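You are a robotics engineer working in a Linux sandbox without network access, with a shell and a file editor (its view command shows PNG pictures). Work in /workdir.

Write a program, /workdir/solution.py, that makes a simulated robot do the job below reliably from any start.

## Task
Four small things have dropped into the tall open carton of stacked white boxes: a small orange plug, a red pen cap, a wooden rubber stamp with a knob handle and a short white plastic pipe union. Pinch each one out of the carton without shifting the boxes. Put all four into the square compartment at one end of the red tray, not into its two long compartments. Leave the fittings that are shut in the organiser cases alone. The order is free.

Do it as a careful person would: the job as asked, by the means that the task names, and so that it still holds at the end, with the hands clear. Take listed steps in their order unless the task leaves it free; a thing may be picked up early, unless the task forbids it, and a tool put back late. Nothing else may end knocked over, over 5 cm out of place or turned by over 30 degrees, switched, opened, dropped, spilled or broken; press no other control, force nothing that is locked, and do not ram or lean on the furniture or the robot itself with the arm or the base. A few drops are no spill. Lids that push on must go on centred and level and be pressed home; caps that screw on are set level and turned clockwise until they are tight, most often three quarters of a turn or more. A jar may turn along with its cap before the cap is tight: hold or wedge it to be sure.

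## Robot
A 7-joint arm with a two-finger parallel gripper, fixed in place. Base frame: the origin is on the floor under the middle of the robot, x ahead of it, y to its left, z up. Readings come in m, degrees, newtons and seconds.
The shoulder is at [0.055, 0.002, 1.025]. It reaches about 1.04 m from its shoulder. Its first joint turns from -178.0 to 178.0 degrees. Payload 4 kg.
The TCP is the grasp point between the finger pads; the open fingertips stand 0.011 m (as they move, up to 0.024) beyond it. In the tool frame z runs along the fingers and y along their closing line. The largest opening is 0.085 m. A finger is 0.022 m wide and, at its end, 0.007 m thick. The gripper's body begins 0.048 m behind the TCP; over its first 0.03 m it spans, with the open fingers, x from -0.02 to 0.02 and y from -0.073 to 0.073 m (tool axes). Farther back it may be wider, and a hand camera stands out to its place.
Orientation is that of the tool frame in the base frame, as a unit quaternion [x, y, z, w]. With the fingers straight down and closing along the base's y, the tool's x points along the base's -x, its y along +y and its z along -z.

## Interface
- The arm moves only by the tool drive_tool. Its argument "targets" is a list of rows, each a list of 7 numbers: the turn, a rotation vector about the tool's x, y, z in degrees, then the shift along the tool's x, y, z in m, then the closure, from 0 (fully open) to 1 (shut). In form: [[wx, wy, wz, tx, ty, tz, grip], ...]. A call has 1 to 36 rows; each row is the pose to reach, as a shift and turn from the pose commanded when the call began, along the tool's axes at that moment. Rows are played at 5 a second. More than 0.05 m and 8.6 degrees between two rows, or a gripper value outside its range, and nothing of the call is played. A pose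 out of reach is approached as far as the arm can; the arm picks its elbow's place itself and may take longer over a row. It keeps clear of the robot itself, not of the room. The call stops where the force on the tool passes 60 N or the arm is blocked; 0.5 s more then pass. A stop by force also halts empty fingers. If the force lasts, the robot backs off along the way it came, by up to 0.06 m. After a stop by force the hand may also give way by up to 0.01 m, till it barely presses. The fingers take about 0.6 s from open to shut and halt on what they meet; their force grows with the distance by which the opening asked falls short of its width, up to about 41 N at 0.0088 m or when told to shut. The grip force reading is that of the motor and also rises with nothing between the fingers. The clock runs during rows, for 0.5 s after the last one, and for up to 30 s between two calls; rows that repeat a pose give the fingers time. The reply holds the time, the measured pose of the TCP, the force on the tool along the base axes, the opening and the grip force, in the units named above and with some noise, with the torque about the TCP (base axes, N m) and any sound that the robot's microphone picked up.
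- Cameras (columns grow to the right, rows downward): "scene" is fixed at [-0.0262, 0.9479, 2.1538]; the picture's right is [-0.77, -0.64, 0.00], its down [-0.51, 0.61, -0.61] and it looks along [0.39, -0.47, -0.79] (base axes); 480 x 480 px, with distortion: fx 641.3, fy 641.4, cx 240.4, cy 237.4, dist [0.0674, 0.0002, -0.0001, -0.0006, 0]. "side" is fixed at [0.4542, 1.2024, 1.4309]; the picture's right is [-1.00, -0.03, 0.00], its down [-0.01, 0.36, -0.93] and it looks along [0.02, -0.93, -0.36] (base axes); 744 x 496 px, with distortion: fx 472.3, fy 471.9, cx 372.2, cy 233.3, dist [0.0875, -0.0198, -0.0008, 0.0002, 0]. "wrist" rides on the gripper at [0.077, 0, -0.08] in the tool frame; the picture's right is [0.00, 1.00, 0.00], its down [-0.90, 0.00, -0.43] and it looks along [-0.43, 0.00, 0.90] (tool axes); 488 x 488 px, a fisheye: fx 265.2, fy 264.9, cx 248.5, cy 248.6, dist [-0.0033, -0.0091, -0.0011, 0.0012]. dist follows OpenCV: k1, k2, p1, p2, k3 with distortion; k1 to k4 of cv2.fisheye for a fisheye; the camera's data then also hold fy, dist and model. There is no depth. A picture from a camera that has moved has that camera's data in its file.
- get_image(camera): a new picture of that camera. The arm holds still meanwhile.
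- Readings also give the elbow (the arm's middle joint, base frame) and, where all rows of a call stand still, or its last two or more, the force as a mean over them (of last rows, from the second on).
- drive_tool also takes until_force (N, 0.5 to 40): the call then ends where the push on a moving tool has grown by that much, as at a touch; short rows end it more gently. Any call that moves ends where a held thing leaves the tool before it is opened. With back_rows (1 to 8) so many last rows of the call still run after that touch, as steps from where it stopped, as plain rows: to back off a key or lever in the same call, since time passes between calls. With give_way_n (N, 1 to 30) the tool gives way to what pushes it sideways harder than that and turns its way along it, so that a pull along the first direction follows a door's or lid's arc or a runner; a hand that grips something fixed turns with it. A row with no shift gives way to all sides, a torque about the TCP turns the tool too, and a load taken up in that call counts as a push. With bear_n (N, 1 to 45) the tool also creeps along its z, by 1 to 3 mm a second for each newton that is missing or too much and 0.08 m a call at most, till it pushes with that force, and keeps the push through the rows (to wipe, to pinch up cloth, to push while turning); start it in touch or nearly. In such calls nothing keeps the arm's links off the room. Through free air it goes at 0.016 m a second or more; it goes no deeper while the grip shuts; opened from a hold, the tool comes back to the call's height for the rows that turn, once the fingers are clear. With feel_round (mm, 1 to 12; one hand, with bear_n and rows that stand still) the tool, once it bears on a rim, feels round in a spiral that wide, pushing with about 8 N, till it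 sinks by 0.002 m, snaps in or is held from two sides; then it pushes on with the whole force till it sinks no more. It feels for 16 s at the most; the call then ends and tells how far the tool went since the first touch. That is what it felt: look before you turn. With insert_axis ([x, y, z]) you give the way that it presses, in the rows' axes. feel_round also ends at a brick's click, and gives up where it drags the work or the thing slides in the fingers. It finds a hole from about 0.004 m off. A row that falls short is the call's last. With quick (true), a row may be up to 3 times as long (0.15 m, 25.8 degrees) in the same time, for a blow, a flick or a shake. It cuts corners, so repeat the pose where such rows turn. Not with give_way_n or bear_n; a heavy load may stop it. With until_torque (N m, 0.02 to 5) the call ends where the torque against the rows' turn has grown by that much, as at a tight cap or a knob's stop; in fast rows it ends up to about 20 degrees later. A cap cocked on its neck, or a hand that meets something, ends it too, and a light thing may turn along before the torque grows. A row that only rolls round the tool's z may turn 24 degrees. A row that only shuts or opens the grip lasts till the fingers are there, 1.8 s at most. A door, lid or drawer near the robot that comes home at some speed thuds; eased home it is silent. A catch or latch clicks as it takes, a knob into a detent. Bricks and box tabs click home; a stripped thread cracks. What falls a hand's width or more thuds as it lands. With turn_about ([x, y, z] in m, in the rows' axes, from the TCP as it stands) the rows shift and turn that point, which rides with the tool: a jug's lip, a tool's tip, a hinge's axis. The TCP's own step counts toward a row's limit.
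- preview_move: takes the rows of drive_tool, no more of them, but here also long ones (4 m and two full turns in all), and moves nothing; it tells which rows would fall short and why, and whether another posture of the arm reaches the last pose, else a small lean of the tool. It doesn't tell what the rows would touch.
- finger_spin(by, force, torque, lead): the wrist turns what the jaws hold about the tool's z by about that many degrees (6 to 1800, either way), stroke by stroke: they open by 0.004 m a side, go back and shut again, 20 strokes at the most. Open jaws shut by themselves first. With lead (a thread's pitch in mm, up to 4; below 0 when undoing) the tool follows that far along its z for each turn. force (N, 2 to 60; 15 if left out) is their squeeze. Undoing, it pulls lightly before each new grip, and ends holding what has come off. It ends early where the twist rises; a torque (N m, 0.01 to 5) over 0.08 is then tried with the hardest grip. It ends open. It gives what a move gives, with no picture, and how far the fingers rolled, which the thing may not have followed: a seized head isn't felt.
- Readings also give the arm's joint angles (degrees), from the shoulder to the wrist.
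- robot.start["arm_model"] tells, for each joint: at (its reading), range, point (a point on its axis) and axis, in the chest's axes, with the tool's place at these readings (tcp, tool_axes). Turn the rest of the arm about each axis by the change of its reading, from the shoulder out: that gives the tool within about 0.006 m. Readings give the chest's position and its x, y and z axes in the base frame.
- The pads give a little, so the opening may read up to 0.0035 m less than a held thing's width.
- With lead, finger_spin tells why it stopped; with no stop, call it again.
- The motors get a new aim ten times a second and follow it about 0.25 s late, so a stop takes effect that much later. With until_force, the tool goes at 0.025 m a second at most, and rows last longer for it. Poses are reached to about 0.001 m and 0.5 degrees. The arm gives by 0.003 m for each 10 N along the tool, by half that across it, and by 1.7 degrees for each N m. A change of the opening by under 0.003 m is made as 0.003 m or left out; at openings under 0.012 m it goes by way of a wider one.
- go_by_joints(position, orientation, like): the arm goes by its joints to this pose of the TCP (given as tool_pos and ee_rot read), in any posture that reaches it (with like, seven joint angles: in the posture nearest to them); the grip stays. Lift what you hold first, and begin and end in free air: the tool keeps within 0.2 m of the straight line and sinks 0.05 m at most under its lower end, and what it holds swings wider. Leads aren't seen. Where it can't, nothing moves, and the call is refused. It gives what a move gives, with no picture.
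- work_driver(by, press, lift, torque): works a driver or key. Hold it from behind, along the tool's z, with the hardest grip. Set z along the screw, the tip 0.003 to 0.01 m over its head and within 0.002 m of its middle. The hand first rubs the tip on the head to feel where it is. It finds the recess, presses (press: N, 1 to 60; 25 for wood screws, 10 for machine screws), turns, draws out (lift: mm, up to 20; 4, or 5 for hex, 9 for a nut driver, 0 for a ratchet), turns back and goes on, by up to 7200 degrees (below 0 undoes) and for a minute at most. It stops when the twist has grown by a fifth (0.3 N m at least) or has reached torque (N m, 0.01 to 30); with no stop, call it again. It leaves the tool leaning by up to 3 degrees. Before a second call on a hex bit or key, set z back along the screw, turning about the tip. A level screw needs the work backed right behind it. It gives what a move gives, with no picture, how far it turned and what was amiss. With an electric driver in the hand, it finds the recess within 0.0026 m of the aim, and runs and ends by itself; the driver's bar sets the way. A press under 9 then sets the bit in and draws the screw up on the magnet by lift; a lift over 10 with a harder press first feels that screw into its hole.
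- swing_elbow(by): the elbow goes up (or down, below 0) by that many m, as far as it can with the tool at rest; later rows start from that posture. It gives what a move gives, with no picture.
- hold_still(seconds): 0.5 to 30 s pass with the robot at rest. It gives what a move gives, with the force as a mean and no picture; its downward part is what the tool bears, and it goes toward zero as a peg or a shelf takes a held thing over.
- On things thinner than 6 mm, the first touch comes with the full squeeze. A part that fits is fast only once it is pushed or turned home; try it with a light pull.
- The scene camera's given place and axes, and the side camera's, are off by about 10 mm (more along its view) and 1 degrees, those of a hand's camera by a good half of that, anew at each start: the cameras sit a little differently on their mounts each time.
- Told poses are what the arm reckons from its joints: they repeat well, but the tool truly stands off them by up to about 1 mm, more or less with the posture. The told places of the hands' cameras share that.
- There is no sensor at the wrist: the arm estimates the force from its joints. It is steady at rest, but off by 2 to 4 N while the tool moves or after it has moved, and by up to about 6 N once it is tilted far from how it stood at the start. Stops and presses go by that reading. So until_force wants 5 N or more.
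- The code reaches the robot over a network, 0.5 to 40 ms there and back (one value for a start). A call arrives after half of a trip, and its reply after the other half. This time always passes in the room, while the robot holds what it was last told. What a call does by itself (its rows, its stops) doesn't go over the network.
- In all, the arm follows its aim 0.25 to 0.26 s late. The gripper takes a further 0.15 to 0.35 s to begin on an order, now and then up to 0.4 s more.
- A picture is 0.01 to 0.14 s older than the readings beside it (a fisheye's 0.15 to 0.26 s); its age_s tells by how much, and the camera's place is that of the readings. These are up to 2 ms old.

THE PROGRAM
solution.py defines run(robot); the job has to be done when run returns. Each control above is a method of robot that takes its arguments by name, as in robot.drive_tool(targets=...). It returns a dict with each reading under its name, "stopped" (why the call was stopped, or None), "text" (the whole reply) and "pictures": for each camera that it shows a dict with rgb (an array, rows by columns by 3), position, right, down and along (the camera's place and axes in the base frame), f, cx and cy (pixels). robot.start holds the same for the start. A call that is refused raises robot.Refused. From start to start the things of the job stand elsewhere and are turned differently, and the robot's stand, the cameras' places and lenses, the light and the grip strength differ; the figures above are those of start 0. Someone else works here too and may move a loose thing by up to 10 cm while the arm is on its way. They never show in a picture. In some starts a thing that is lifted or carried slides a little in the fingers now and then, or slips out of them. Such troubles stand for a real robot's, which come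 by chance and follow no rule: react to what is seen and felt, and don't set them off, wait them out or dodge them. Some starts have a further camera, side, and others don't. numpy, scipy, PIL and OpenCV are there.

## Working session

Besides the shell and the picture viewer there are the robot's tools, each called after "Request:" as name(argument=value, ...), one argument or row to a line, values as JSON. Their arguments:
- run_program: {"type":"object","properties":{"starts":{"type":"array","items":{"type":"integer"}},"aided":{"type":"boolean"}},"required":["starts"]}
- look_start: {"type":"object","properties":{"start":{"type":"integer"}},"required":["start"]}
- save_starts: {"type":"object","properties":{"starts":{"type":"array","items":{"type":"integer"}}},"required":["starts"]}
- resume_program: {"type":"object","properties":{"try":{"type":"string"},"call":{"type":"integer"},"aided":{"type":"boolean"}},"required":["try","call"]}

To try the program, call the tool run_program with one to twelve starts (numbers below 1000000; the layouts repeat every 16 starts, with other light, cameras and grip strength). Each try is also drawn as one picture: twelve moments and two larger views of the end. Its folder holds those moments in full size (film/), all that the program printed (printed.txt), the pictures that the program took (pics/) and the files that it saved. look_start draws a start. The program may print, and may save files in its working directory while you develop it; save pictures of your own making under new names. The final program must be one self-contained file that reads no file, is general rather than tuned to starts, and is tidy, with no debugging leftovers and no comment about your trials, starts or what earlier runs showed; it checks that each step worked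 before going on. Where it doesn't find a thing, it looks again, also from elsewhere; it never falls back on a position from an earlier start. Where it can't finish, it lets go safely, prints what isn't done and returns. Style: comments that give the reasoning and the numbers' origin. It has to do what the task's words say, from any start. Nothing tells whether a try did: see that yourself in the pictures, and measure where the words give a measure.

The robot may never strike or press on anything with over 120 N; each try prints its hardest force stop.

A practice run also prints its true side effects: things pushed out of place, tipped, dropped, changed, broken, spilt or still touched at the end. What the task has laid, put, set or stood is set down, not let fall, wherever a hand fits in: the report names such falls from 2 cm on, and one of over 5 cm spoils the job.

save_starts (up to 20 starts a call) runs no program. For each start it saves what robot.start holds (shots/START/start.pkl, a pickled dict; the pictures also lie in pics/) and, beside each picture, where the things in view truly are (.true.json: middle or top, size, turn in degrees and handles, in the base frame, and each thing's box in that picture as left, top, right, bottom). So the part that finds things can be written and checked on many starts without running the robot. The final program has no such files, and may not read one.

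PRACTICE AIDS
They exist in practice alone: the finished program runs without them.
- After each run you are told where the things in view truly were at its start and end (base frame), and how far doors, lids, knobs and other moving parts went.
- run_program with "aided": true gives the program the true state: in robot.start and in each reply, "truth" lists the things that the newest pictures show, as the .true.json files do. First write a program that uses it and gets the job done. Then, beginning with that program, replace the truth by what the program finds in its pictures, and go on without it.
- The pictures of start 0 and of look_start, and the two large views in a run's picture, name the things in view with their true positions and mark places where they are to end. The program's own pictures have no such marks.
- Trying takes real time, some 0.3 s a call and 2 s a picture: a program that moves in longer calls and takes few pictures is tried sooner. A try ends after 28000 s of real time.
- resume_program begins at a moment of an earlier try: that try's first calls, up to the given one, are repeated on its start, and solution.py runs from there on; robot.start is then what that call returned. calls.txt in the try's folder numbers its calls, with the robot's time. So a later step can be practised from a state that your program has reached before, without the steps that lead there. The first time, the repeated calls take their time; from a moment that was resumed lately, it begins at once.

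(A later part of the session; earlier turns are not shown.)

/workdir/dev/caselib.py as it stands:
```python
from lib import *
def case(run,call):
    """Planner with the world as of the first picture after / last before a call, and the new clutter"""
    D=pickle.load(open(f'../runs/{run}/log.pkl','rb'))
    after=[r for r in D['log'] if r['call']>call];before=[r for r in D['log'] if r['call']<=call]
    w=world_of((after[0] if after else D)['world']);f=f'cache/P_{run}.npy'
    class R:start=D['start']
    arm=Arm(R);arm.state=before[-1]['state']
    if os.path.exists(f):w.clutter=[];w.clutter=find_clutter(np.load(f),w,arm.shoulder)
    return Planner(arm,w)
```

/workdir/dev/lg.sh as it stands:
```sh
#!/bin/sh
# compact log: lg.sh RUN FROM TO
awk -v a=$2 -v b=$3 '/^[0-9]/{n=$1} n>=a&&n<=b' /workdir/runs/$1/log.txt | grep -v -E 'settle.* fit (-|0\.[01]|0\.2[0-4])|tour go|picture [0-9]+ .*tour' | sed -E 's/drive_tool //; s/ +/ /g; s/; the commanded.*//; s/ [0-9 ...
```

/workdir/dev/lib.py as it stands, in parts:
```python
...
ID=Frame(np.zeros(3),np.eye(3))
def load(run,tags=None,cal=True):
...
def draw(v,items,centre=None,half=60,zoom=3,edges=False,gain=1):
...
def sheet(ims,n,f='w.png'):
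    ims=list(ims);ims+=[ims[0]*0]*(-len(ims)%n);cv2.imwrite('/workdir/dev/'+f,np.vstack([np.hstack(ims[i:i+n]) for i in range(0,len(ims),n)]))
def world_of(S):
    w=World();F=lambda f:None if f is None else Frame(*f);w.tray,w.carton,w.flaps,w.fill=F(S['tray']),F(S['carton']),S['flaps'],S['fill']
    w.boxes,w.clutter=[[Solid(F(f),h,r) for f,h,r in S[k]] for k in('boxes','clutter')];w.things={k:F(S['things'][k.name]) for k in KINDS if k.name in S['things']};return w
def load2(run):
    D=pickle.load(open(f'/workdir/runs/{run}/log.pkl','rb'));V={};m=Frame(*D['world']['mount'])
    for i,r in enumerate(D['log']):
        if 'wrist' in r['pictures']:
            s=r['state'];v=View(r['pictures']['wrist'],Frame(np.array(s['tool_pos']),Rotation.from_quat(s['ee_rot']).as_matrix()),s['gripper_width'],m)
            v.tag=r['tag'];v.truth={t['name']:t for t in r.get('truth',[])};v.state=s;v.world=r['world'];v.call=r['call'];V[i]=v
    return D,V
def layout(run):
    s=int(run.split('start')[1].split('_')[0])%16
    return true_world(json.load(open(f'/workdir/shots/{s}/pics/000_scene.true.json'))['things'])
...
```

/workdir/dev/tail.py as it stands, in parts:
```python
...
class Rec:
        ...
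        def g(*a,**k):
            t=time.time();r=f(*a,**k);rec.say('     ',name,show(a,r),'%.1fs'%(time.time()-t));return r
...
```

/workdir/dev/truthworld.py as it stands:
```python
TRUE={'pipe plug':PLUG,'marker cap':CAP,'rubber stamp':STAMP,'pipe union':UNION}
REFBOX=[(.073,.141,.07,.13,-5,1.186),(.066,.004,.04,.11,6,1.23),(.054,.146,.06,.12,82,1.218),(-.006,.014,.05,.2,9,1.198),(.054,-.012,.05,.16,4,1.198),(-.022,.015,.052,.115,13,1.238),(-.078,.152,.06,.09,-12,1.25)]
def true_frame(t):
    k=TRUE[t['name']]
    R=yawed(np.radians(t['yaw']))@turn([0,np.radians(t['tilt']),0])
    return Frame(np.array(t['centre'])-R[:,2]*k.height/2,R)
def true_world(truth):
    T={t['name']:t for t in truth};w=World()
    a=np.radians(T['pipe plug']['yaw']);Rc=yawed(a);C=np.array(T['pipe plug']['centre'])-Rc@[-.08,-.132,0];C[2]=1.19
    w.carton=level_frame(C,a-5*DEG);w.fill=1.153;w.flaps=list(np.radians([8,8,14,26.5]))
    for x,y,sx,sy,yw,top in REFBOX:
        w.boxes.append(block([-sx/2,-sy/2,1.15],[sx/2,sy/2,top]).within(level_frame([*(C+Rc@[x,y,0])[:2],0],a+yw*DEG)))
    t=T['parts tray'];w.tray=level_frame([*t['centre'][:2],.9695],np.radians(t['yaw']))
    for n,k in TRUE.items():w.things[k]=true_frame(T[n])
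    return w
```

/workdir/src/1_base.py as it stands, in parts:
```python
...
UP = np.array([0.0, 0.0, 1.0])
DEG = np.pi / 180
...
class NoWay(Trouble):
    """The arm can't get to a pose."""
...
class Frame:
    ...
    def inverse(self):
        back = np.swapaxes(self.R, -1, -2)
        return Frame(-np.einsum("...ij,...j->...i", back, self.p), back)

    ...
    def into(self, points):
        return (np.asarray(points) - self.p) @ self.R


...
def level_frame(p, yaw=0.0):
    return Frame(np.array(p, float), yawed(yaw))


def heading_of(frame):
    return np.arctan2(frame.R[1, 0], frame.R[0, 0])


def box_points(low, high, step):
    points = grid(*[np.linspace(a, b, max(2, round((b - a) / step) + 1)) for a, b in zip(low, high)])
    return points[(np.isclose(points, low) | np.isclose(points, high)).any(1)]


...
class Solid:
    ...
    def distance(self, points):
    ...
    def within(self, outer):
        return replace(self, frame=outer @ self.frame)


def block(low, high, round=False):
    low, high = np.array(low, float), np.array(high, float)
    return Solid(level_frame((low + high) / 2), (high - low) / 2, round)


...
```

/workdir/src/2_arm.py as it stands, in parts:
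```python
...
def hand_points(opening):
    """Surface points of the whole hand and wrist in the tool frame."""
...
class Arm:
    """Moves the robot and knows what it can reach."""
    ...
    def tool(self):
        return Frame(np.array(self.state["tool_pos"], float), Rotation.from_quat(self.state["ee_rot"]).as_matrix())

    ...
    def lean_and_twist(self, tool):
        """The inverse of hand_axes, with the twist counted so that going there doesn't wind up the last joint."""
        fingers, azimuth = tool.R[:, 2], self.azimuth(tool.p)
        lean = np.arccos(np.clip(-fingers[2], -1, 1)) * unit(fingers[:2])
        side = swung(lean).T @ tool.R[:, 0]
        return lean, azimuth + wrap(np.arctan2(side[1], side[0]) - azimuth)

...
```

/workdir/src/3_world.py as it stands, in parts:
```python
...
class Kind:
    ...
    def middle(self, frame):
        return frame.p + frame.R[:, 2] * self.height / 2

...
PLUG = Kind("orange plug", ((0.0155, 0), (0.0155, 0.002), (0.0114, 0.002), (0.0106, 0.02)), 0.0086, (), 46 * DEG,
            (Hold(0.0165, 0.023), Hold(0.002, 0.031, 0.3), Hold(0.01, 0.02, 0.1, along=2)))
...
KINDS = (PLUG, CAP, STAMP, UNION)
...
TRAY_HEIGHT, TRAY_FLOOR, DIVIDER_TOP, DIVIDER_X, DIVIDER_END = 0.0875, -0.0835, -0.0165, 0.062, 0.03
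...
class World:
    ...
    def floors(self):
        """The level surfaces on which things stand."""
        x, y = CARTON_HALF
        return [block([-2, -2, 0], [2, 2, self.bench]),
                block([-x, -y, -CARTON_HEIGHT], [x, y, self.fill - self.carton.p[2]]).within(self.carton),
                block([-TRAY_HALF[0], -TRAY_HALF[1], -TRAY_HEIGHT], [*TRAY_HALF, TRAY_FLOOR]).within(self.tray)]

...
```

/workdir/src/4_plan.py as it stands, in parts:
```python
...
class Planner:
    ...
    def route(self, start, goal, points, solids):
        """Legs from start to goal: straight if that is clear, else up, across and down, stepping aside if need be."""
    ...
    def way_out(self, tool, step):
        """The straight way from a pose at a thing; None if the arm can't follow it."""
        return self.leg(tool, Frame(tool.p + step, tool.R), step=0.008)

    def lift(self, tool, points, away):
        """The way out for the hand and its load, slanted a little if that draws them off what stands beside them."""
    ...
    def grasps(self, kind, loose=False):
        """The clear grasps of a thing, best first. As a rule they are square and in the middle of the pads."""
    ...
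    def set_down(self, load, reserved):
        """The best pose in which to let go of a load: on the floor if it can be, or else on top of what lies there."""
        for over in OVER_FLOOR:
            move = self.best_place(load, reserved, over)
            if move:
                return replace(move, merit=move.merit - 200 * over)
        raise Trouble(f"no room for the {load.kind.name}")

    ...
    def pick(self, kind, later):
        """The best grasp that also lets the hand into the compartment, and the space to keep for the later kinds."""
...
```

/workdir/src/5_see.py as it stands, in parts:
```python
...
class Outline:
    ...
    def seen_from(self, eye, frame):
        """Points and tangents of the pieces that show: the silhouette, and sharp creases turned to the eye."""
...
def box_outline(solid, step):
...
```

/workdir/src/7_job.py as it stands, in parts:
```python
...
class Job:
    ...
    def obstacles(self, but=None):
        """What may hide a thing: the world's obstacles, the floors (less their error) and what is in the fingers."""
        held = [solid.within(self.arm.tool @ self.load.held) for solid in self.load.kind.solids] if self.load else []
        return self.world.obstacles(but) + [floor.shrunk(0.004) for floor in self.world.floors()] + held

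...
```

Request:
run_program(
  starts=[41,42,43,44,45,46,47],
)

```text
start 41: the program ran to its end; ended at 320 s after 151 calls; force stops 0; side effects: none; picture: runs/012_start41/film.png
truly, at the start (base frame, m): pipe plug middle [0.354, -0.566, 1.163], turned 135.0 degrees; parts tray middle [0.587, -0.346, 0.926], turned 135.0 degrees; rubber stamp middle [0.271, -0.419, 1.192], turned 166.0 degrees; marker cap middle [0.307, -0.471, 1.174], turned 135.0 degrees; pipe union middle [0.241, -0.702, 1.196], turned -38.0 degrees; front tall carton flap middle [0.394, -0.439, 1.117], turned to 243.5 degrees (shut 0.0, open 190.0)
truly, at the end (base frame, m): pipe plug middle [0.498, -0.241, 0.896], turned 65.0 degrees; parts tray middle [0.587, -0.346, 0.926], turned 135.0 degrees; rubber stamp middle [0.47, -0.277, 0.925], turned 125.0 degrees; marker cap middle [0.517, -0.286, 0.907], turned 151.0 degrees; pipe union middle [0.539, -0.244, 0.926], turned 53.0 degrees; front tall carton flap middle [0.394, -0.439, 1.117], turned to 243.6 degrees (shut 0.0, open 190.0); hose kit box middle [0.243, -0.485, 1.108], turned 130.0 degrees; hose kit box middle [0.326, -0.585, 1.108], turned 130.0 degrees; relay box middle [0.174, -0.556, 1.176], turned 139.0 degrees; right tall carton flap middle [0.11, -0.49, 1.117], turned to 262.0 degrees (shut 0.0, open 190.0); diode box middle [0.154, -0.558, 1.212], turned 141.0 degrees; level sender box middle [0.199, -0.617, 1.177], turned 144.0 degrees; tall carton middle [0.204, -0.602, 1.035], turned 135.0 degrees
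truly, parts that move: front tall carton flap turns from 0 (shut) to 190 (open) degrees: 243.5 at the start, 243.5 to 243.6 on the way, 243.6 at the end; right tall carton flap turns from 0 (shut) to 190 (open) degrees: 262 at the start, 262 to 262 on the way, 262 at the end; left tall carton flap turns from 0 (shut) to 190 (open) degrees: 256 at the start, 256 to 256.1 on the way, 256.1 at the end; back tall carton flap turns from 0 (shut) to 190 (open) degrees: 262 at the start, 262 to 262 on the way, 262 at the end; right taped organiser latch turns from 0 (shut) to 75 (open) degrees: -0 at the start, -0 to -0 on the way, -0 at the end; right flat organiser latch turns from 0 (shut) to 75 (open) degrees: -0 at the start, -0 to -0 on the way, -0 at the end
All four things are in the square compartment.

start 42: the program ran to its end; ended at 336 s after 159 calls; force stops 0; side effects: none; picture: runs/012_start42/film.png
truly, at the start (base frame, m): pipe plug middle [0.636, 0.354, 1.163], turned -135.0 degrees; parts tray middle [0.436, 0.529, 0.926], turned -145.0 degrees; rubber stamp middle [0.513, 0.244, 1.192], turned -45.0 degrees; marker cap middle [0.542, 0.307, 1.174], turned -135.0 degrees; pipe union middle [0.729, 0.293, 1.193], turned -63.0 degrees; right tall carton flap middle [0.561, 0.11, 1.117], turned to 262.0 degrees (shut 0.0, open 190.0); hose kit box middle [0.556, 0.242, 1.108], turned -140.0 degrees; diode box middle [0.629, 0.154, 1.212], turned -129.0 degrees; relay box middle [0.626, 0.174, 1.176], turned -131.0 degrees; hose kit box middle [0.691, 0.081, 1.11], turned -140.0 degrees; breaker box middle [0.721, 0.052, 1.171], turned -140.0 degrees; level sender box middle [0.688, 0.199, 1.177], turned -126.0 degrees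; lamp box middle [0.739, 0.063, 1.202], turned -53.0 degrees; tall carton middle [0.673, 0.204, 1.035], turned -135.0 degrees; solenoid box middle [0.699, 0.209, 1.218], turned -122.0 degrees; front tall carton flap middle [0.51, 0.394, 1.117], turned to 243.5 degrees (shut 0.0, open 190.0)
truly, at the end (base frame, m): pipe plug middle [0.359, 0.471, 0.896], turned -151.0 degrees; parts tray middle [0.436, 0.529, 0.926], turned -145.0 degrees; rubber stamp middle [0.306, 0.483, 0.925], turned 45.0 degrees; marker cap middle [0.326, 0.455, 0.907], turned -127.0 degrees; pipe union middle [0.356, 0.427, 0.926], turned -160.0 degrees; front tall carton flap middle [0.51, 0.394, 1.117], turned to 243.6 degrees (shut 0.0, open 190.0); hose kit box middle [0.556, 0.242, 1.108], turned -140.0 degrees; hose kit box middle [0.656, 0.326, 1.108], turned -140.0 degrees; right taped organiser latch middle [0.653, 0.749, 0.969], turned to -0.0 degrees (shut 0.0, open 75.0); right flat organiser latch middle [0.623, 0.749, 0.892], turned to -0.0 degrees (shut 0.0, open 75.0)
truly, parts that move: right tall carton flap turns from 0 (shut) to 190 (open) degrees: 262 at the start, 262 to 262 on the way, 262 at the end; front tall carton flap turns from 0 (shut) to 190 (open) degrees: 243.5 at the start, 243.5 to 243.6 on the way, 243.6 at the end; back tall carton flap turns from 0 (shut) to 190 (open) degrees: 262 at the start, 262 to 262 on the way, 262 at the end; left tall carton flap turns from 0 (shut) to 190 (open) degrees: 256 at the start, 256 to 256 on the way, 256 at the end; right taped organiser latch turns from 0 (shut) to 75 (open) degrees: -0 at the start, -0 to -0 on the way, -0 at the end; right flat organiser latch turns from 0 (shut) to 75 (open) degrees: -0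 at the start, -0 to -0 on the way, -0 at the end
the orange plug slipped; looking again
All four things are in the square compartment.

start 43: the program ran to its end; ended at 311 s after 156 calls; force stops 0; side effects: none; picture: runs/012_start43/film.png
truly, at the start (base frame, m): pipe plug middle [0.672, 0.318, 1.163], turned -135.0 degrees; parts tray middle [0.455, 0.528, 0.926], turned -1.0 degrees; rubber stamp middle [0.549, 0.223, 1.192], turned -37.0 degrees; marker cap middle [0.577, 0.271, 1.174], turned -135.0 degrees; pipe union middle [0.75, 0.277, 1.193], turned -99.0 degrees; right tall carton flap middle [0.596, 0.075, 1.117], turned to 262.0 degrees (shut 0.0, open 190.0); hose kit box middle [0.591, 0.207, 1.108], turned -140.0 degrees; relay box middle [0.662, 0.138, 1.176], turned -131.0 degrees; diode box middle [0.664, 0.118, 1.212], turned -129.0 degrees; hose kit box middle [0.726, 0.046, 1.11], turned -140.0 degrees; breaker box middle [0.757, 0.017, 1.171], turned -140.0 degrees; level sender box middle [0.723, 0.164, 1.177], turned -126.0 degrees; tall carton middle [0.709, 0.168, 1.035], turned -135.0 degrees; lamp box middle [0.774, 0.028, 1.202], turned -53.0 degrees; front tall carton flap middle [0.545, 0.359, 1.117], turned to 243.5 degrees (shut 0.0, open 190.0); solenoid box middle [0.735, 0.173, 1.218], turned -122.0 degrees
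truly, at the end (base frame, m): pipe plug middle [0.61, 0.53, 0.896], turned -175.0 degrees; parts tray middle [0.455, 0.528, 0.926], turned -1.0 degrees; rubber stamp middle [0.559, 0.495, 0.925], turned -20.0 degrees; marker cap middle [0.564, 0.526, 0.907], turned -169.0 degrees; pipe union middle [0.58, 0.561, 0.926], turned -59.0 degrees; front tall carton flap middle [0.545, 0.359, 1.117], turned to 243.6 degrees (shut 0.0, open 190.0); hose kit box middle [0.691, 0.291, 1.108], turned -140.0 degrees; hose kit box middle [0.591, 0.207, 1.108], turned -140.0 degrees; right taped organiser latch middle [0.688, 0.714, 0.969], turned to -0.0 degrees (shut 0.0, open 75.0); relay box middle [0.662, 0.138, 1.176], turned -131.0 degrees; level sender box middle [0.723, 0.164, 1.177], turned -126.0 degrees; right flat organiser latch middle [0.658, 0.713, 0.892], turned to -0.0 degrees (shut 0.0, open 75.0); left tall carton flap middle [0.827, 0.268, 1.114], turned to 256.0 degrees (shut 0.0, open 190.0); tall carton middle [0.709, 0.168, 1.035], turned -135.0 degrees; solenoid box middle [0.735, 0.173, 1.218], turned -122.0 degrees; hose barb middle [0.779, 0.626, 0.926], turned -116.0 degrees
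truly, parts that move: right tall carton flap turns from 0 (shut) to 190 (open) degrees: 262 at the start, 262 to 262 on the way, 262 at the end; front tall carton flap turns from 0 (shut) to 190 (open) degrees: 243.5 at the start, 243.5 to 243.6 on the way, 243.6 at the end; left tall carton flap turns from 0 (shut) to 190 (open) degrees: 256 at the start, 256 to 256 on the way, 256 at the end; back tall carton flap turns from 0 (shut) to 190 (open) degrees: 262 at the start, 262 to 262 on the way, 262 at the end; right taped organiser latch turns from 0 (shut) to 75 (open) degrees: -0 at the start, -0 to -0 on the way, -0 at the end; right grey organiser latch turns from 0 (shut) to 75 (open) degrees: -0 at the start, -0 to -0 on the way, -0 at the end; right scuffed organiser latch turns from 0 (shut) to 75 (open) degrees: -0 at the start, -0 to -0 on the way, -0 at the end; right flat organiser latch turns from 0 (shut) to 75 (open) degrees: -0 at the start, -0 to -0 on the way, -0 at the end
the pipe union has gone from its place; looking again
All four things are in the square compartment.

start 44: the program ran to its end; ended at 287 s after 146 calls; force stops 0; side effects: none; picture: runs/012_start44/film.png
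truly, at the start (base frame, m): pipe plug middle [0.7, -0.2, 1.163], turned -180.0 degrees; parts tray middle [0.71, 0.12, 0.926], turned 180.0 degrees; rubber stamp middle [0.535, -0.19, 1.192], turned -90.0 degrees; marker cap middle [0.6, -0.166, 1.174], turned -180.0 degrees; pipe union middle [0.726, -0.303, 1.193], turned 163.0 degrees; front tall carton flap middle [0.64, -0.082, 1.117], turned to 243.5 degrees (shut 0.0, open 190.0); hose kit box middle [0.565, -0.222, 1.108], turned 175.0 degrees; hose kit box middle [0.694, -0.233, 1.108], turned 175.0 degrees; right tall carton flap middle [0.474, -0.319, 1.117], turned to 262.0 degrees (shut 0.0, open 190.0); relay box middle [0.566, -0.32, 1.176], turned -176.0 degrees
truly, at the end (base frame, m): pipe plug middle [0.589, 0.119, 0.896], turned -127.0 degrees; parts tray middle [0.71, 0.12, 0.926], turned 180.0 degrees; rubber stamp middle [0.601, 0.084, 0.925], turned 9.0 degrees; marker cap middle [0.617, 0.128, 0.907], turned -148.0 degrees; pipe union middle [0.596, 0.159, 0.926], turned -95.0 degrees; front tall carton flap middle [0.64, -0.082, 1.117], turned to 243.6 degrees (shut 0.0, open 190.0); hose kit box middle [0.694, -0.233, 1.108], turned 175.0 degrees; hose kit box middle [0.564, -0.222, 1.108], turned 175.0 degrees; right taped organiser latch middle [0.991, 0.068, 0.969], turned to -0.0 degrees (shut 0.0, open 75.0); right flat organiser latch middle [0.97, 0.089, 0.892], turned to -0.0 degrees (shut 0.0, open 75.0); relay box middle [0.566, -0.32, 1.176], turned -176.0 degrees; hose barb middle [0.993, -0.058, 0.926], turned -161.0 degrees; level sender box middle [0.627, -0.346, 1.177], turned -171.0 degrees; drain plug middle [0.984, -0.11, 0.926], turned -163.0 degrees; tall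 carton middle [0.62, -0.332, 1.035], turned 180.0 degrees; solenoid box middle [0.642, -0.347, 1.218], turned -167.0 degrees
truly, parts that move: front tall carton flap turns from 0 (shut) to 190 (open) degrees: 243.5 at the start, 243.5 to 243.6 on the way, 243.6 at the end; right tall carton flap turns from 0 (shut) to 190 (open) degrees: 262 at the start, 262 to 262 on the way, 262 at the end; left tall carton flap turns from 0 (shut) to 190 (open) degrees: 256 at the start, 256 to 256 on the way, 256 at the end; back tall carton flap turns from 0 (shut) to 190 (open) degrees: 262 at the start, 262 to 262 on the way, 262 at the end; right taped organiser latch turns from 0 (shut) to 75 (open) degrees: -0 at the start, -0 to -0 on the way, -0 at the end; right flat organiser latch turns from 0 (shut) to 75 (open) degrees: -0 at the start, -0 to -0 on the way, -0 at the end
All four things are in the square compartment.

start 45: the program ran to its end; ended at 298 s after 143 calls; force stops 0; side effects: none; picture: runs/012_start45/film.png
truly, at the start (base frame, m): pipe plug middle [0.636, 0.354, 1.163], turned -135.0 degrees; parts tray middle [0.434, 0.535, 0.926], turned 58.0 degrees; rubber stamp middle [0.498, 0.264, 1.192], turned 112.0 degrees; marker cap middle [0.542, 0.307, 1.174], turned -135.0 degrees; pipe union middle [0.716, 0.317, 1.193], turned -59.0 degrees; right tall carton flap middle [0.561, 0.11, 1.117], turned to 262.0 degrees (shut 0.0, open 190.0); hose kit box middle [0.556, 0.243, 1.108], turned -140.0 degrees; relay box middle [0.626, 0.174, 1.176], turned -131.0 degrees; diode box middle [0.629, 0.154, 1.212], turned -129.0 degrees; hose kit box middle [0.691, 0.081, 1.11], turned -140.0 degrees; breaker box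 middle [0.721, 0.052, 1.171], turned -140.0 degrees; level sender box middle [0.688, 0.199, 1.177], turned -126.0 degrees; tall carton middle [0.673, 0.204, 1.035], turned -135.0 degrees; lamp box middle [0.739, 0.063, 1.202], turned -53.0 degrees; solenoid box middle [0.699, 0.209, 1.218], turned -122.0 degrees; front tall carton flap middle [0.51, 0.394, 1.117], turned to 243.5 degrees (shut 0.0, open 190.0)
truly, at the end (base frame, m): pipe plug middle [0.526, 0.641, 0.896], turned -146.0 degrees; parts tray middle [0.434, 0.535, 0.926], turned 58.0 degrees; rubber stamp middle [0.464, 0.638, 0.925], turned 98.0 degrees; marker cap middle [0.492, 0.627, 0.907], turned -114.0 degrees; pipe union middle [0.501, 0.668, 0.926], turned -30.0 degrees; front tall carton flap middle [0.51, 0.394, 1.117], turned to 243.6 degrees (shut 0.0, open 190.0); hose kit box middle [0.656, 0.326, 1.108], turned -140.0 degrees; right taped organiser latch middle [0.653, 0.749, 0.969], turned to -0.0 degrees (shut 0.0, open 75.0); hose barb middle [0.743, 0.662, 0.926], turned -116.0 degrees; right flat organiser latch middle [0.623, 0.749, 0.892], turned to -0.0 degrees (shut 0.0, open 75.0); hose kit box middle [0.556, 0.242, 1.108], turned -140.0 degrees; drain plug middle [0.773, 0.618, 0.926], turned -118.0 degrees; hex nut middle [0.751, 0.601, 0.87], turned -133.0 degrees; left tall carton flap middle [0.792, 0.303, 1.114], turned to 256.0 degrees (shut 0.0, open 190.0); hose barb middle [0.79, 0.537, 0.874], turned -125.0 degrees; right slim organiser latch middle [0.852, 0.483, 0.962], turned to -0.0 degrees (shut 0.0, open 75.0)
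truly, parts that move: right tall carton flap turns from 0 (shut) to 190 (open) degrees: 262 at the start, 262 to 262 on the way, 262 at the end; front tall carton flap turns from 0 (shut) to 190 (open) degrees: 243.5 at the start, 243.5 to 243.6 on the way, 243.6 at the end; back tall carton flap turns from 0 (shut) to 190 (open) degrees: 262 at the start, 262 to 262 on the way, 262 at the end; left tall carton flap turns from 0 (shut) to 190 (open) degrees: 256 at the start, 256 to 256 on the way, 256 at the end; right grey organiser latch turns from 0 (shut) to 75 (open) degrees: -0 at the start, -0 to -0 on the way, -0 at the end; right taped organiser latch turns from 0 (shut) to 75 (open) degrees: -0 at the start, -0 to -0 on the way, -0 at the end; right flat organiser latch turns from 0 (shut) to 75 (open) degrees: -0 at the start, -0 to -0 on the way, -0 at the end; taped organiser lid turns from 0 (shut) to 115 (open) degrees: 2.3 at the start, 2.3 to 2.3 on the way, 2.3 at the end
All four things are in the square compartment.

start 46: the program ran to its end; ended at 320 s after 146 calls; force stops 0; side effects: none; picture: runs/012_start46/film.png
truly, at the start (base frame, m): pipe plug middle [0.601, 0.318, 1.163], turned -135.0 degrees; parts tray middle [0.382, 0.552, 0.926], turned -135.0 degrees; rubber stamp middle [0.477, 0.209, 1.192], turned -45.0 degrees; marker cap middle [0.506, 0.271, 1.174], turned -135.0 degrees; pipe union middle [0.688, 0.274, 1.193], turned 98.0 degrees; right tall carton flap middle [0.526, 0.075, 1.117], turned to 262.0 degrees (shut 0.0, open 190.0); hose kit box middle [0.521, 0.207, 1.108], turned -140.0 degrees; relay box middle [0.591, 0.138, 1.176], turned -131.0 degrees; diode box middle [0.594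, 0.118, 1.212], turned -129.0 degrees; hose kit box middle [0.655, 0.046, 1.11], turned -140.0 degrees; breaker box middle [0.686, 0.017, 1.171], turned -140.0 degrees; level sender box middle [0.652, 0.164, 1.177], turned -126.0 degrees; tall carton middle [0.638, 0.168, 1.035], turned -135.0 degrees; lamp box middle [0.703, 0.028, 1.202], turned -53.0 degrees; solenoid box middle [0.664, 0.173, 1.218], turned -122.0 degrees; front tall carton flap middle [0.475, 0.359, 1.117], turned to 243.5 degrees (shut 0.0, open 190.0)
truly, at the end (base frame, m): pipe plug middle [0.319, 0.489, 0.896], turned -121.0 degrees; parts tray middle [0.382, 0.552, 0.926], turned -135.0 degrees; rubber stamp middle [0.258, 0.486, 0.925], turned 63.0 degrees; marker cap middle [0.283, 0.462, 0.907], turned -106.0 degrees; pipe union middle [0.326, 0.448, 0.926], turned 35.0 degrees; front tall carton flap middle [0.475, 0.359, 1.117], turned to 243.6 degrees (shut 0.0, open 190.0); right taped organiser latch middle [0.617, 0.714, 0.969], turned to -0.0 degrees (shut 0.0, open 75.0); right flat organiser latch middle [0.587, 0.713, 0.892], turned to -0.0 degrees (shut 0.0, open 75.0); hose kit box middle [0.521, 0.207, 1.108], turned -140.0 degrees; hose kit box middle [0.621, 0.291, 1.108], turned -140.0 degrees
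truly, parts that move: right tall carton flap turns from 0 (shut) to 190 (open) degrees: 262 at the start, 262 to 262 on the way, 262 at the end; front tall carton flap turns from 0 (shut) to 190 (open) degrees: 243.5 at the start, 243.5 to 243.6 on the way, 243.6 at the end; back tall carton flap turns from 0 (shut) to 190 (open) degrees: 262 at the start, 262 to 262 on the way, 262 at the end; left tall carton flap turns from 0 (shut) to 190 (open) degrees: 256 at the start, 256 to 256.1 on the way, 256.1 at the end; right taped organiser latch turns from 0 (shut) to 75 (open) degrees: -0 at the start, -0 to -0 on the way, -0 at the end; right flat organiser latch turns from 0 (shut) to 75 (open) degrees: -0 at the start, -0 to -0 on the way, -0 at the end
All four things are in the square compartment.

start 47: the program ran to its end; ended at 299 s after 147 calls; force stops 0; side effects: none; picture: runs/012_start47/film.png
truly, at the start (base frame, m): pipe plug middle [0.636, 0.424, 1.163], turned -135.0 degrees; parts tray middle [0.417, 0.658, 0.926], turned -135.0 degrees; rubber stamp middle [0.513, 0.315, 1.192], turned -45.0 degrees; marker cap middle [0.542, 0.377, 1.174], turned -135.0 degrees; pipe union middle [0.701, 0.401, 1.193], turned -37.0 degrees; right tall carton flap middle [0.561, 0.181, 1.117], turned to 262.0 degrees (shut 0.0, open 190.0); diode box middle [0.629, 0.224, 1.212], turned -129.0 degrees; hose kit box middle [0.556, 0.313, 1.108], turned -140.0 degrees; relay box middle [0.626, 0.245, 1.176], turned -131.0 degrees; hose kit box middle [0.691, 0.152, 1.11], turned -140.0 degrees; breaker box middle [0.721, 0.123, 1.171], turned -140.0 degrees; lamp box middle [0.739, 0.134, 1.202], turned -53.0 degrees; level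 sender box middle [0.688, 0.27, 1.177], turned -126.0 degrees; tall carton middle [0.673, 0.274, 1.035], turned -135.0 degrees; solenoid box middle [0.699, 0.279, 1.218], turned -122.0 degrees; front tall carton flap middle [0.51, 0.465, 1.117], turned to 243.5 degrees (shut 0.0, open 190.0)
truly, at the end (base frame, m): pipe plug middle [0.352, 0.591, 0.896], turned -133.0 degrees; parts tray middle [0.417, 0.658, 0.926], turned -135.0 degrees; rubber stamp middle [0.318, 0.604, 0.925], turned 44.0 degrees; marker cap middle [0.325, 0.57, 0.907], turned -118.0 degrees; pipe union middle [0.361, 0.548, 0.926], turned -116.0 degrees; front tall carton flap middle [0.51, 0.465, 1.117], turned to 243.5 degrees (shut 0.0, open 190.0); hose kit box middle [0.556, 0.313, 1.108], turned -140.0 degrees
truly, parts that move: right tall carton flap turns from 0 (shut) to 190 (open) degrees: 262 at the start, 262 to 262 on the way, 262 at the end; front tall carton flap turns from 0 (shut) to 190 (open) degrees: 243.5 at the start, 243.5 to 243.5 on the way, 243.5 at the end; left tall carton flap turns from 0 (shut) to 190 (open) degrees: 256 at the start, 256 to 256 on the way, 256 at the end; back tall carton flap turns from 0 (shut) to 190 (open) degrees: 262 at the start, 262 to 262 on the way, 262 at the end; right taped organiser latch turns from 0 (shut) to 75 (open) degrees: -0 at the start, -0 to -0 on the way, -0 at the end; right flat organiser latch turns from 0 (shut) to 75 (open) degrees: -0 at the start, -0 to -0 on the way, -0 at the end
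All four things are in the square compartment.
```

```bash
cd /workdir; ls runs/012_start43; head -c 600 runs/012_start43/printed.txt; cd dev; cat > chk.py <<'E'
from lib import *
for run in sorted(os.listdir('../runs')):
    if run[:3] not in sys.argv[1:]:continue
    D=pickle.load(open(f'../runs/{run}/log.pkl','rb'));w=world_of(D['world']);L=open(f'../runs/{run}/log.txt').read().split('\n')
    rooms=[l.split('room ')[1].split()[0] for l in L if 'set_down' in l][1::2];F=[max(abs(x) for x in eval(l.split(' F ')[1].split(' w ')[0])) for l in L if ' F [' in l]
    print(run,[w.tray.into(k.middle(f)).round(3).tolist() for k,f in w.things.items()],rooms,'maxF',max(F),L[-2],sum('go ' in l and 'drive_tool' in l and ' 10 t' in l for l in L))
E
python chk.py 012; ./lg.sh 012_start43 110 135 140 | grep -v 'settle' | head -40
```

```text
calls.txt
film
film.png
log.pkl
log.txt
pics
printed.txt
solution.py
the pipe union has gone from its place; looking again
All four things are in the square compartment.
012_start41 [[0.136, -0.014, -0.072], [0.092, 0.004, -0.061], [0.132, 0.032, -0.044], [0.107, -0.039, -0.044]] ['9.0', '8.7', '9.0', '5.4'] maxF 3.9 real 529 cpu 68 MB 418 0
012_start42 [[0.096, 0.003, -0.077], [0.133, -0.006, -0.062], [0.133, -0.038, -0.04], [0.124, 0.036, -0.043]] ['7.4', '9.0', '7.9', '8.4'] maxF 3.7 real 520 cpu 60 MB 429 0
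012_start43 [[0.156, 0.008, -0.076], [0.108, 0.002, -0.064], [0.103, -0.029, -0.044], [0.122, 0.036, -0.039]] ['4.9', '9.0', '3.4', '7.5'] maxF 2.6 real 511 cpu 48 MB 417 0
012_start44 [[0.122, 0.003, -0.073], [0.093, -0.01, -0.062], [0.109, 0.035, -0.043], [0.114, -0.04, -0.043]] ['8.6', '6.3', '6.9', '5.4'] maxF 4.1 real 442 cpu 46 MB 458 0
012_start45 [[0.138, -0.02, -0.075], [0.108, 0.002, -0.062], [0.103, 0.031, -0.044], [0.148, 0.016, -0.044]] ['7.5', '9.0', '3.1', '2.8'] maxF 3.0 real 480 cpu 41 MB 434 0
012_start46 [[0.088, -0.0, -0.074], [0.133, -0.007, -0.063], [0.133, -0.041, -0.042], [0.112, 0.034, -0.041]] ['5.2', '9.0', '7.9', '8.4'] maxF 3.6 real 513 cpu 50 MB 448 0
012_start47 [[0.094, -0.003, -0.073], [0.127, -0.005, -0.061], [0.109, -0.034, -0.049], [0.117, 0.037, -0.042]] ['7.7', '9.0', '9.0', '7.2'] maxF 3.9 real 489 cpu 49 MB 431 0
110 deliver go cross 4 t 226.1 [0.555, 0.4962, 1.0721] F [-0.2, -1.0, 0.1] w 0.0276 19.4 q [50, 54, 5, 18, 6, 96, -45] 
111 deliver lower 4 10 t 230.4 [0.5548, 0.4961, 0.9756] F [-0.3, 1.1, 0.6] w 0.0276 19.5 q [50, 54, 4, 36, 6, 82, -47] 
112 deliver lower 22 5 t 234.4 [0.5544, 0.4958, 0.9644] F [0.8, 0.5, 1.0] w 0.0276 19.8 q [51, 53, 5, 39, 6, 79, -48] stopped in row 17: the
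113 deliver release 5 t 236.2 [0.5544, 0.4958, 0.9643] F [0.9, 0.2, 0.2] w 0.0375 0.1 q [51, 53, 5, 39, 6, 79, -48] 
114 deliver release back_off 8 t 238.3 [0.5552, 0.4956, 1.0721] F [0.0, -1.4, -1.7] w 0.0375 0.0 q [50, 55, 5, 16, 6, 98, -45] 
115 picture 35 deliver
 pick pipe union lean 37 twist 0 room 9.0 w 0.038 span 0.038 away [0. 0. 0.0465]
116 close_in go cross 10 t 242.2 [0.555, 0.4969, 1.303] F [0.9, -0.5, -0.6] w 0.0375 0.0 q [51, 37, 5, 17, 7, 88, -44] 
117 close_in go cross 13 t 245.6 [0.7425, 0.2743, 1.3021] F [0.2, -0.1, -0.7] w 0.0372 0.0 q [21, 39, -1, 16, 0, 82, 0] 
118 close_in go cross 4 t 246.9 [0.742, 0.2756, 1.279] F [-0.9, 1.0, -0.6] w 0.0375 0.0 q [22, 40, -1, 17, 1, 82, 0] 
119 close_in 5 t 248.8 [0.742, 0.2756, 1.279] F [-0.9, 0.9, -0.5] w 0.0543 0.2 q [22, 40, -1, 17, 1, 82, 0] 
120 picture 36 close_in
 find_thing pipe union 0.18
## the pipe union has gone from its place; looking again
121 recover hold_still 0 t 251.9 [0.742, 0.2756, 1.279] F [-1.0, 0.9, -0.4] w 0.0543 0.0 q [22, 40, -1, 17, 1, 82, 0] 
123 hunt look_round tour open_hand 5 t 256.0 [0.7163, 0.2454, 1.3312] F [-0.1, -1.1, -0.1] w 0.0852 0.0 q [18, 36, -2, 16, -2, 86, 0] 
 find_thing pipe union 0.45
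 pick pipe union lean 28 twist 0 room 9.0 w 0.038 span 0.038 away [0. 0. 0.0455]
131 close_in 5 t 267.7 [0.6208, 0.3417, 1.3311] F [0.1, -1.4, -0.2] w 0.0543 0.1 q [35, 33, -1, 18, 10, 92, 34] 
132 close_in go cross 11 t 270.5 [0.657, 0.2963, 1.2794] F [-0.2, -0.1, 0.5] w 0.0543 0.1 q [26, 38, -2, 15, 1, 97, 0] 
133 picture 41 close_in
134 close_in 5 8 t 273.6 [0.6559, 0.2946, 1.2337] F [0.8, -1.4, 0.0] w 0.0543 0.1 q [26, 34, -2, 32, 1, 86, 0] 
135 picture 42 close_in
```

View /workdir/runs/012_start43/film.png

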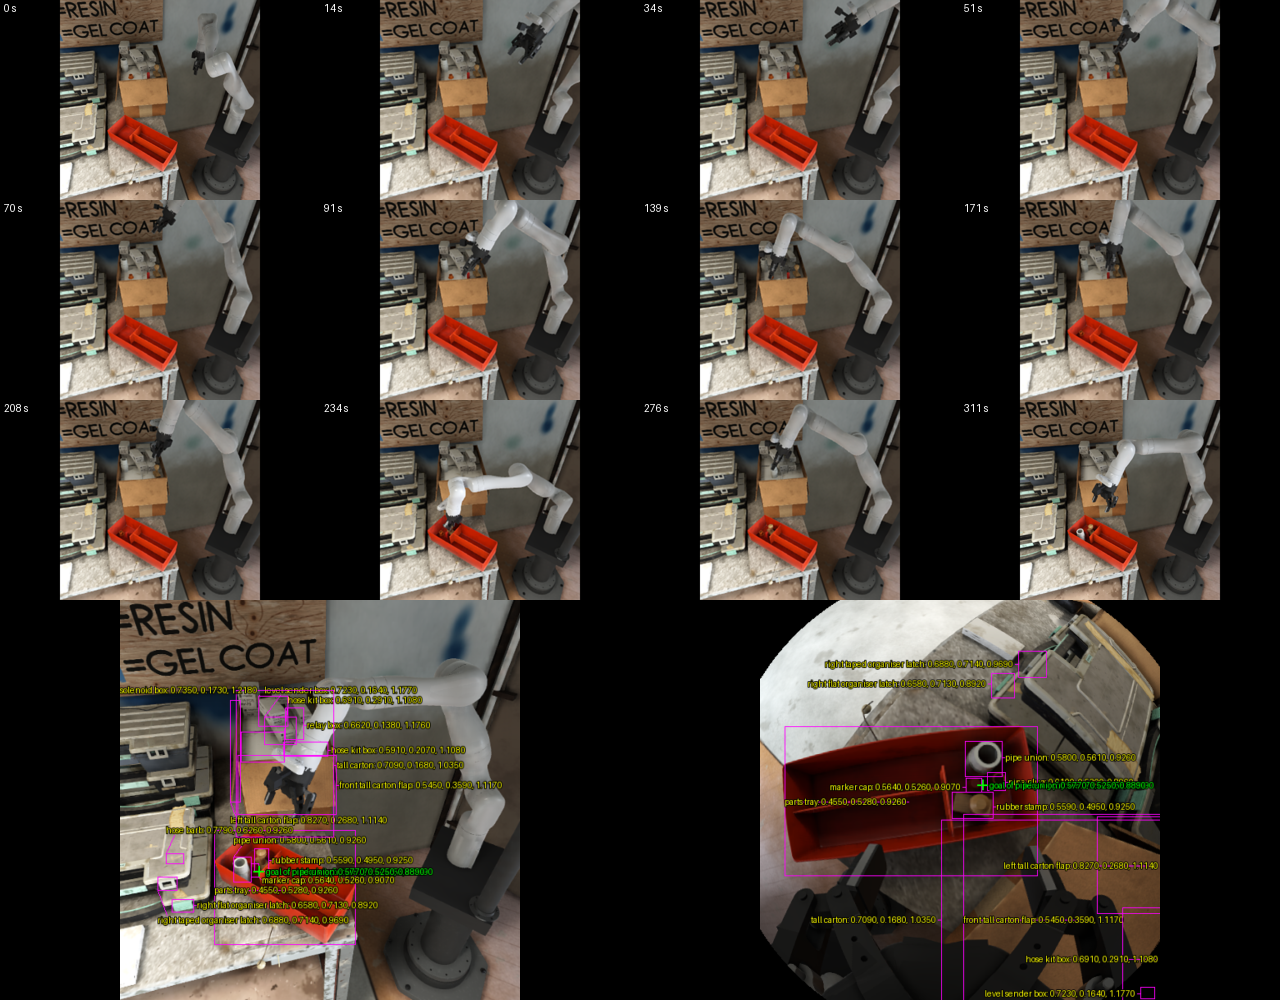

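```bash
cd /workdir/dev; cat > c38.py <<'E'
from caselib import *
D=pickle.load(open('../runs/010_start38/log.pkl','rb'));pl=case('010_start38',D['log'][30]['call']-1);w=pl.world;tw=layout('start38')
f=w.things[PLUG];c=tw.carton;print('plug',c.into(f.p),'shoulder',c.into(pl.arm.shoulder),[ (k.name,c.into(x.p).round(3)) for k,x in w.things.items()])
for name,B in(('model',w.boxes),('true',tw.boxes)):
    print(name,[(round(b.distance(f.p+.01*UP)*1000),round(b.frame.p[2]+b.half[2],3)) for b in B if b.distance(f.p+.01*UP)<.07])
_,V=load2('010_start38');ims=[]
for i in(26,27,28,29):
    v=V[i];ims.append(draw(v,[(box_outline(b,.003).seen_from(v.frame.p,ID)[0],(0,255,0)) for b in w.boxes if b.distance(f.p)<.07],f.p,half=75,zoom=2.5))
sheet(ims,4)
for name,B,T in(('true boxes',tw.boxes,w.things),('no other things',w.boxes,{PLUG:f})):
    w.boxes,w.things=B,T
    print(name,[[(round(g.room*1000,1),round(np.linalg.norm(pl.arm.lean_and_twist(g.tool)[0])/DEG)) for g in itertools.islice(pl.grasps(PLUG,l),2)] for l in(False,True)])
E
python c38.py
```

```text
plug [-0.0477 -0.072  -0.0368] shoulder [ 0.6006 -0.2377 -0.1653] [('orange plug', array([-0.048, -0.072, -0.037])), ('red pen cap', array([ 0.033, -0.164, -0.037])), ('rubber stamp', array([ 0.09 , -0.175, -0.037])), ('pipe union', array([-0.107, -0.026, -0.037]))]
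model [(26, np.float64(1.237)), (29, np.float64(1.2)), (42, np.float64(1.228)), (53, np.float64(1.222)), (31, np.float64(1.198))]
true [(35, np.float64(1.198)), (28, np.float64(1.238))]
true boxes [[(np.float32(2.1), 52)], [(np.float32(4.8), 51), (np.float32(4.7), 49)]]
no other things [[], []]
```

View /workdir/dev/w.png

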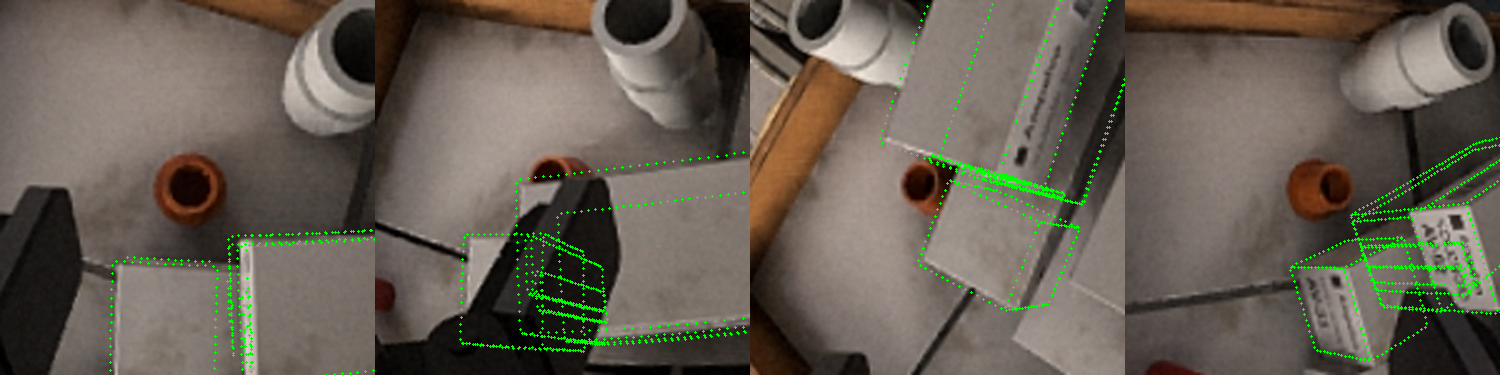

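```bash
cd /workdir/dev; cat > newlay.py <<'E'
from lib import *
def make(seed):
    rng=np.random.default_rng(seed);s=int(rng.integers(16));s2=int(rng.integers(16))
    class R:start=pickle.load(open(f'../shots/{s}/start.pkl','rb'))
    arm=Arm(R);w=layout(f'start{s}');c=w.carton;o=layout(f'start{s2}')
    w.things={k:c@o.carton.inverse@f for k,f in o.things.items()};w.flaps=list(np.radians([10,14,20,31]))
    while True:
        t=level_frame([rng.uniform(-.07,0),rng.uniform(-.47,-.34),-.2205],rng.uniform(-45,45)*DEG+np.pi*rng.integers(2));q=t.out(box_points([-.185,-.074,0],[.185,.074,0],.01))
        if q[:,0].min()>-.245 and q[:,0].max()<.2 and not((abs(q[:,0])<.15)&(q[:,1]>-.235)).any():break
    w.tray=c@t
    w.clutter=[block([-.55,-.5,-.308],[-.262,-.05,-.185]).within(c),block([-.55,-.22,-.308],[-.29,.3,-.01]).within(c),block([-.55,.235,-.308],[.3,.5,.2]).within(c)]
    return Planner(arm,w),f'{seed} L{s}/{s2} sq{c.into(w.square)[:2].round(2)} yaw{heading_of(t)/DEG:.0f} r{np.linalg.norm((w.square-arm.shoulder)[:2]):.2f}'
if __name__=='__main__':
  for seed in range(int(sys.argv[1]),int(sys.argv[2])):
    pl,out=make(seed);w,arm=pl.world,pl.arm;t=time.time();bad=False
    for n,k in enumerate(KINDS):
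        try:
            g,res=pl.pick(k,KINDS[n+1:]);p=pl.set_down(g.load,res);del w.things[k];body=np.vstack([hand_points(round(g.load.width,3)),g.load.body]);S=w.obstacles()+w.floors()
            hi=pl.way_out(p.tool,(TRAY_HEIGHT+.05)*UP)
            if hi is None:raise NoWay('hi unreachable')
            pl.route(pl.lift(g.tool,body,g.away)[-1],hi[-1],body,S);pl.route(hi[-1],pl.way_out(p.tool,(TRAY_HEIGHT+.02)*UP)[-1],body,S)
            w.things[k]=f=p.tool@g.load.held;over=w.tray.into(f.out(k.points))[:,2].min()-TRAY_FLOOR;bad|=over>.005 or p.room<.002;out+=f' | {p.room*1000:.1f}'+(f' over {over:.3f}' if over>.005 else '')
        except Trouble as e:out+=f' | {k.name[-4:]}: {e}';bad=True
    print('BAD' if bad else 'ok',out,'%.0fs'%(time.time()-t),flush=True)
E
timeout 560 python newlay.py 0 40 > o1.txt & timeout 560 python newlay.py 40 80 > o2.txt; wait; cat o1.txt o2.txt | grep -c '^ok'; grep -h BAD o1.txt o2.txt
```

```text
64
BAD 13 L14/13 sq[-0.14 -0.33] yaw146 r0.70 | 1.4 | 6.3 | 7.1 | 3.0 21s
BAD 21 L4/12 sq[-0.1  -0.35] yaw145 r0.76 | 1.0 | 5.5 | 5.9 | 2.6 23s
BAD 26 L13/7 sq[-0.14 -0.33] yaw150 r0.74 | 2.8 | 3.6 | 1.1 | 2.3 60s
BAD 28 L10/13 sq[-0.15 -0.34] yaw165 r0.76 | 1.3 | 5.0 | 9.0 | 4.0 over 0.024 67s
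BAD 43 L8/10 sq[-0.17 -0.42] yaw173 r0.74 | 7.6 | 1.8 | 8.8 | 9.0 6s
BAD 51 L6/15 sq[ 0.06 -0.33] yaw37 r0.55 | 3.2 | 1.9 | 3.6 | 7.2 42s
BAD 52 L15/9 sq[-0.09 -0.33] yaw136 r0.75 | 5.6 | 2.9 | 0.8 over 0.024 | 0.7 51s
BAD 54 L4/3 sq[-0.15 -0.47] yaw-173 r0.85 | 5.6 | 5.2 | 5.3 | 0.0 17s
BAD 61 L6/5 sq[ 0.1  -0.34] yaw19 r0.51 | 1.7 | 4.8 | 5.0 | 1.9 88s
BAD 66 L15/14 sq[-0.14 -0.48] yaw-169 r0.84 | 5.6 | 6.3 | 0.6 | 5.9 5s
BAD 68 L7/7 sq[-0.13 -0.41] yaw-169 r0.35 | 8.0 | 9.0 | 1.2 | 4.7 8s
BAD 71 L15/4 sq[-0.15 -0.4 ] yaw-168 r0.83 | 5.8 | 8.2 | 2.9 | 1.3 7s
```

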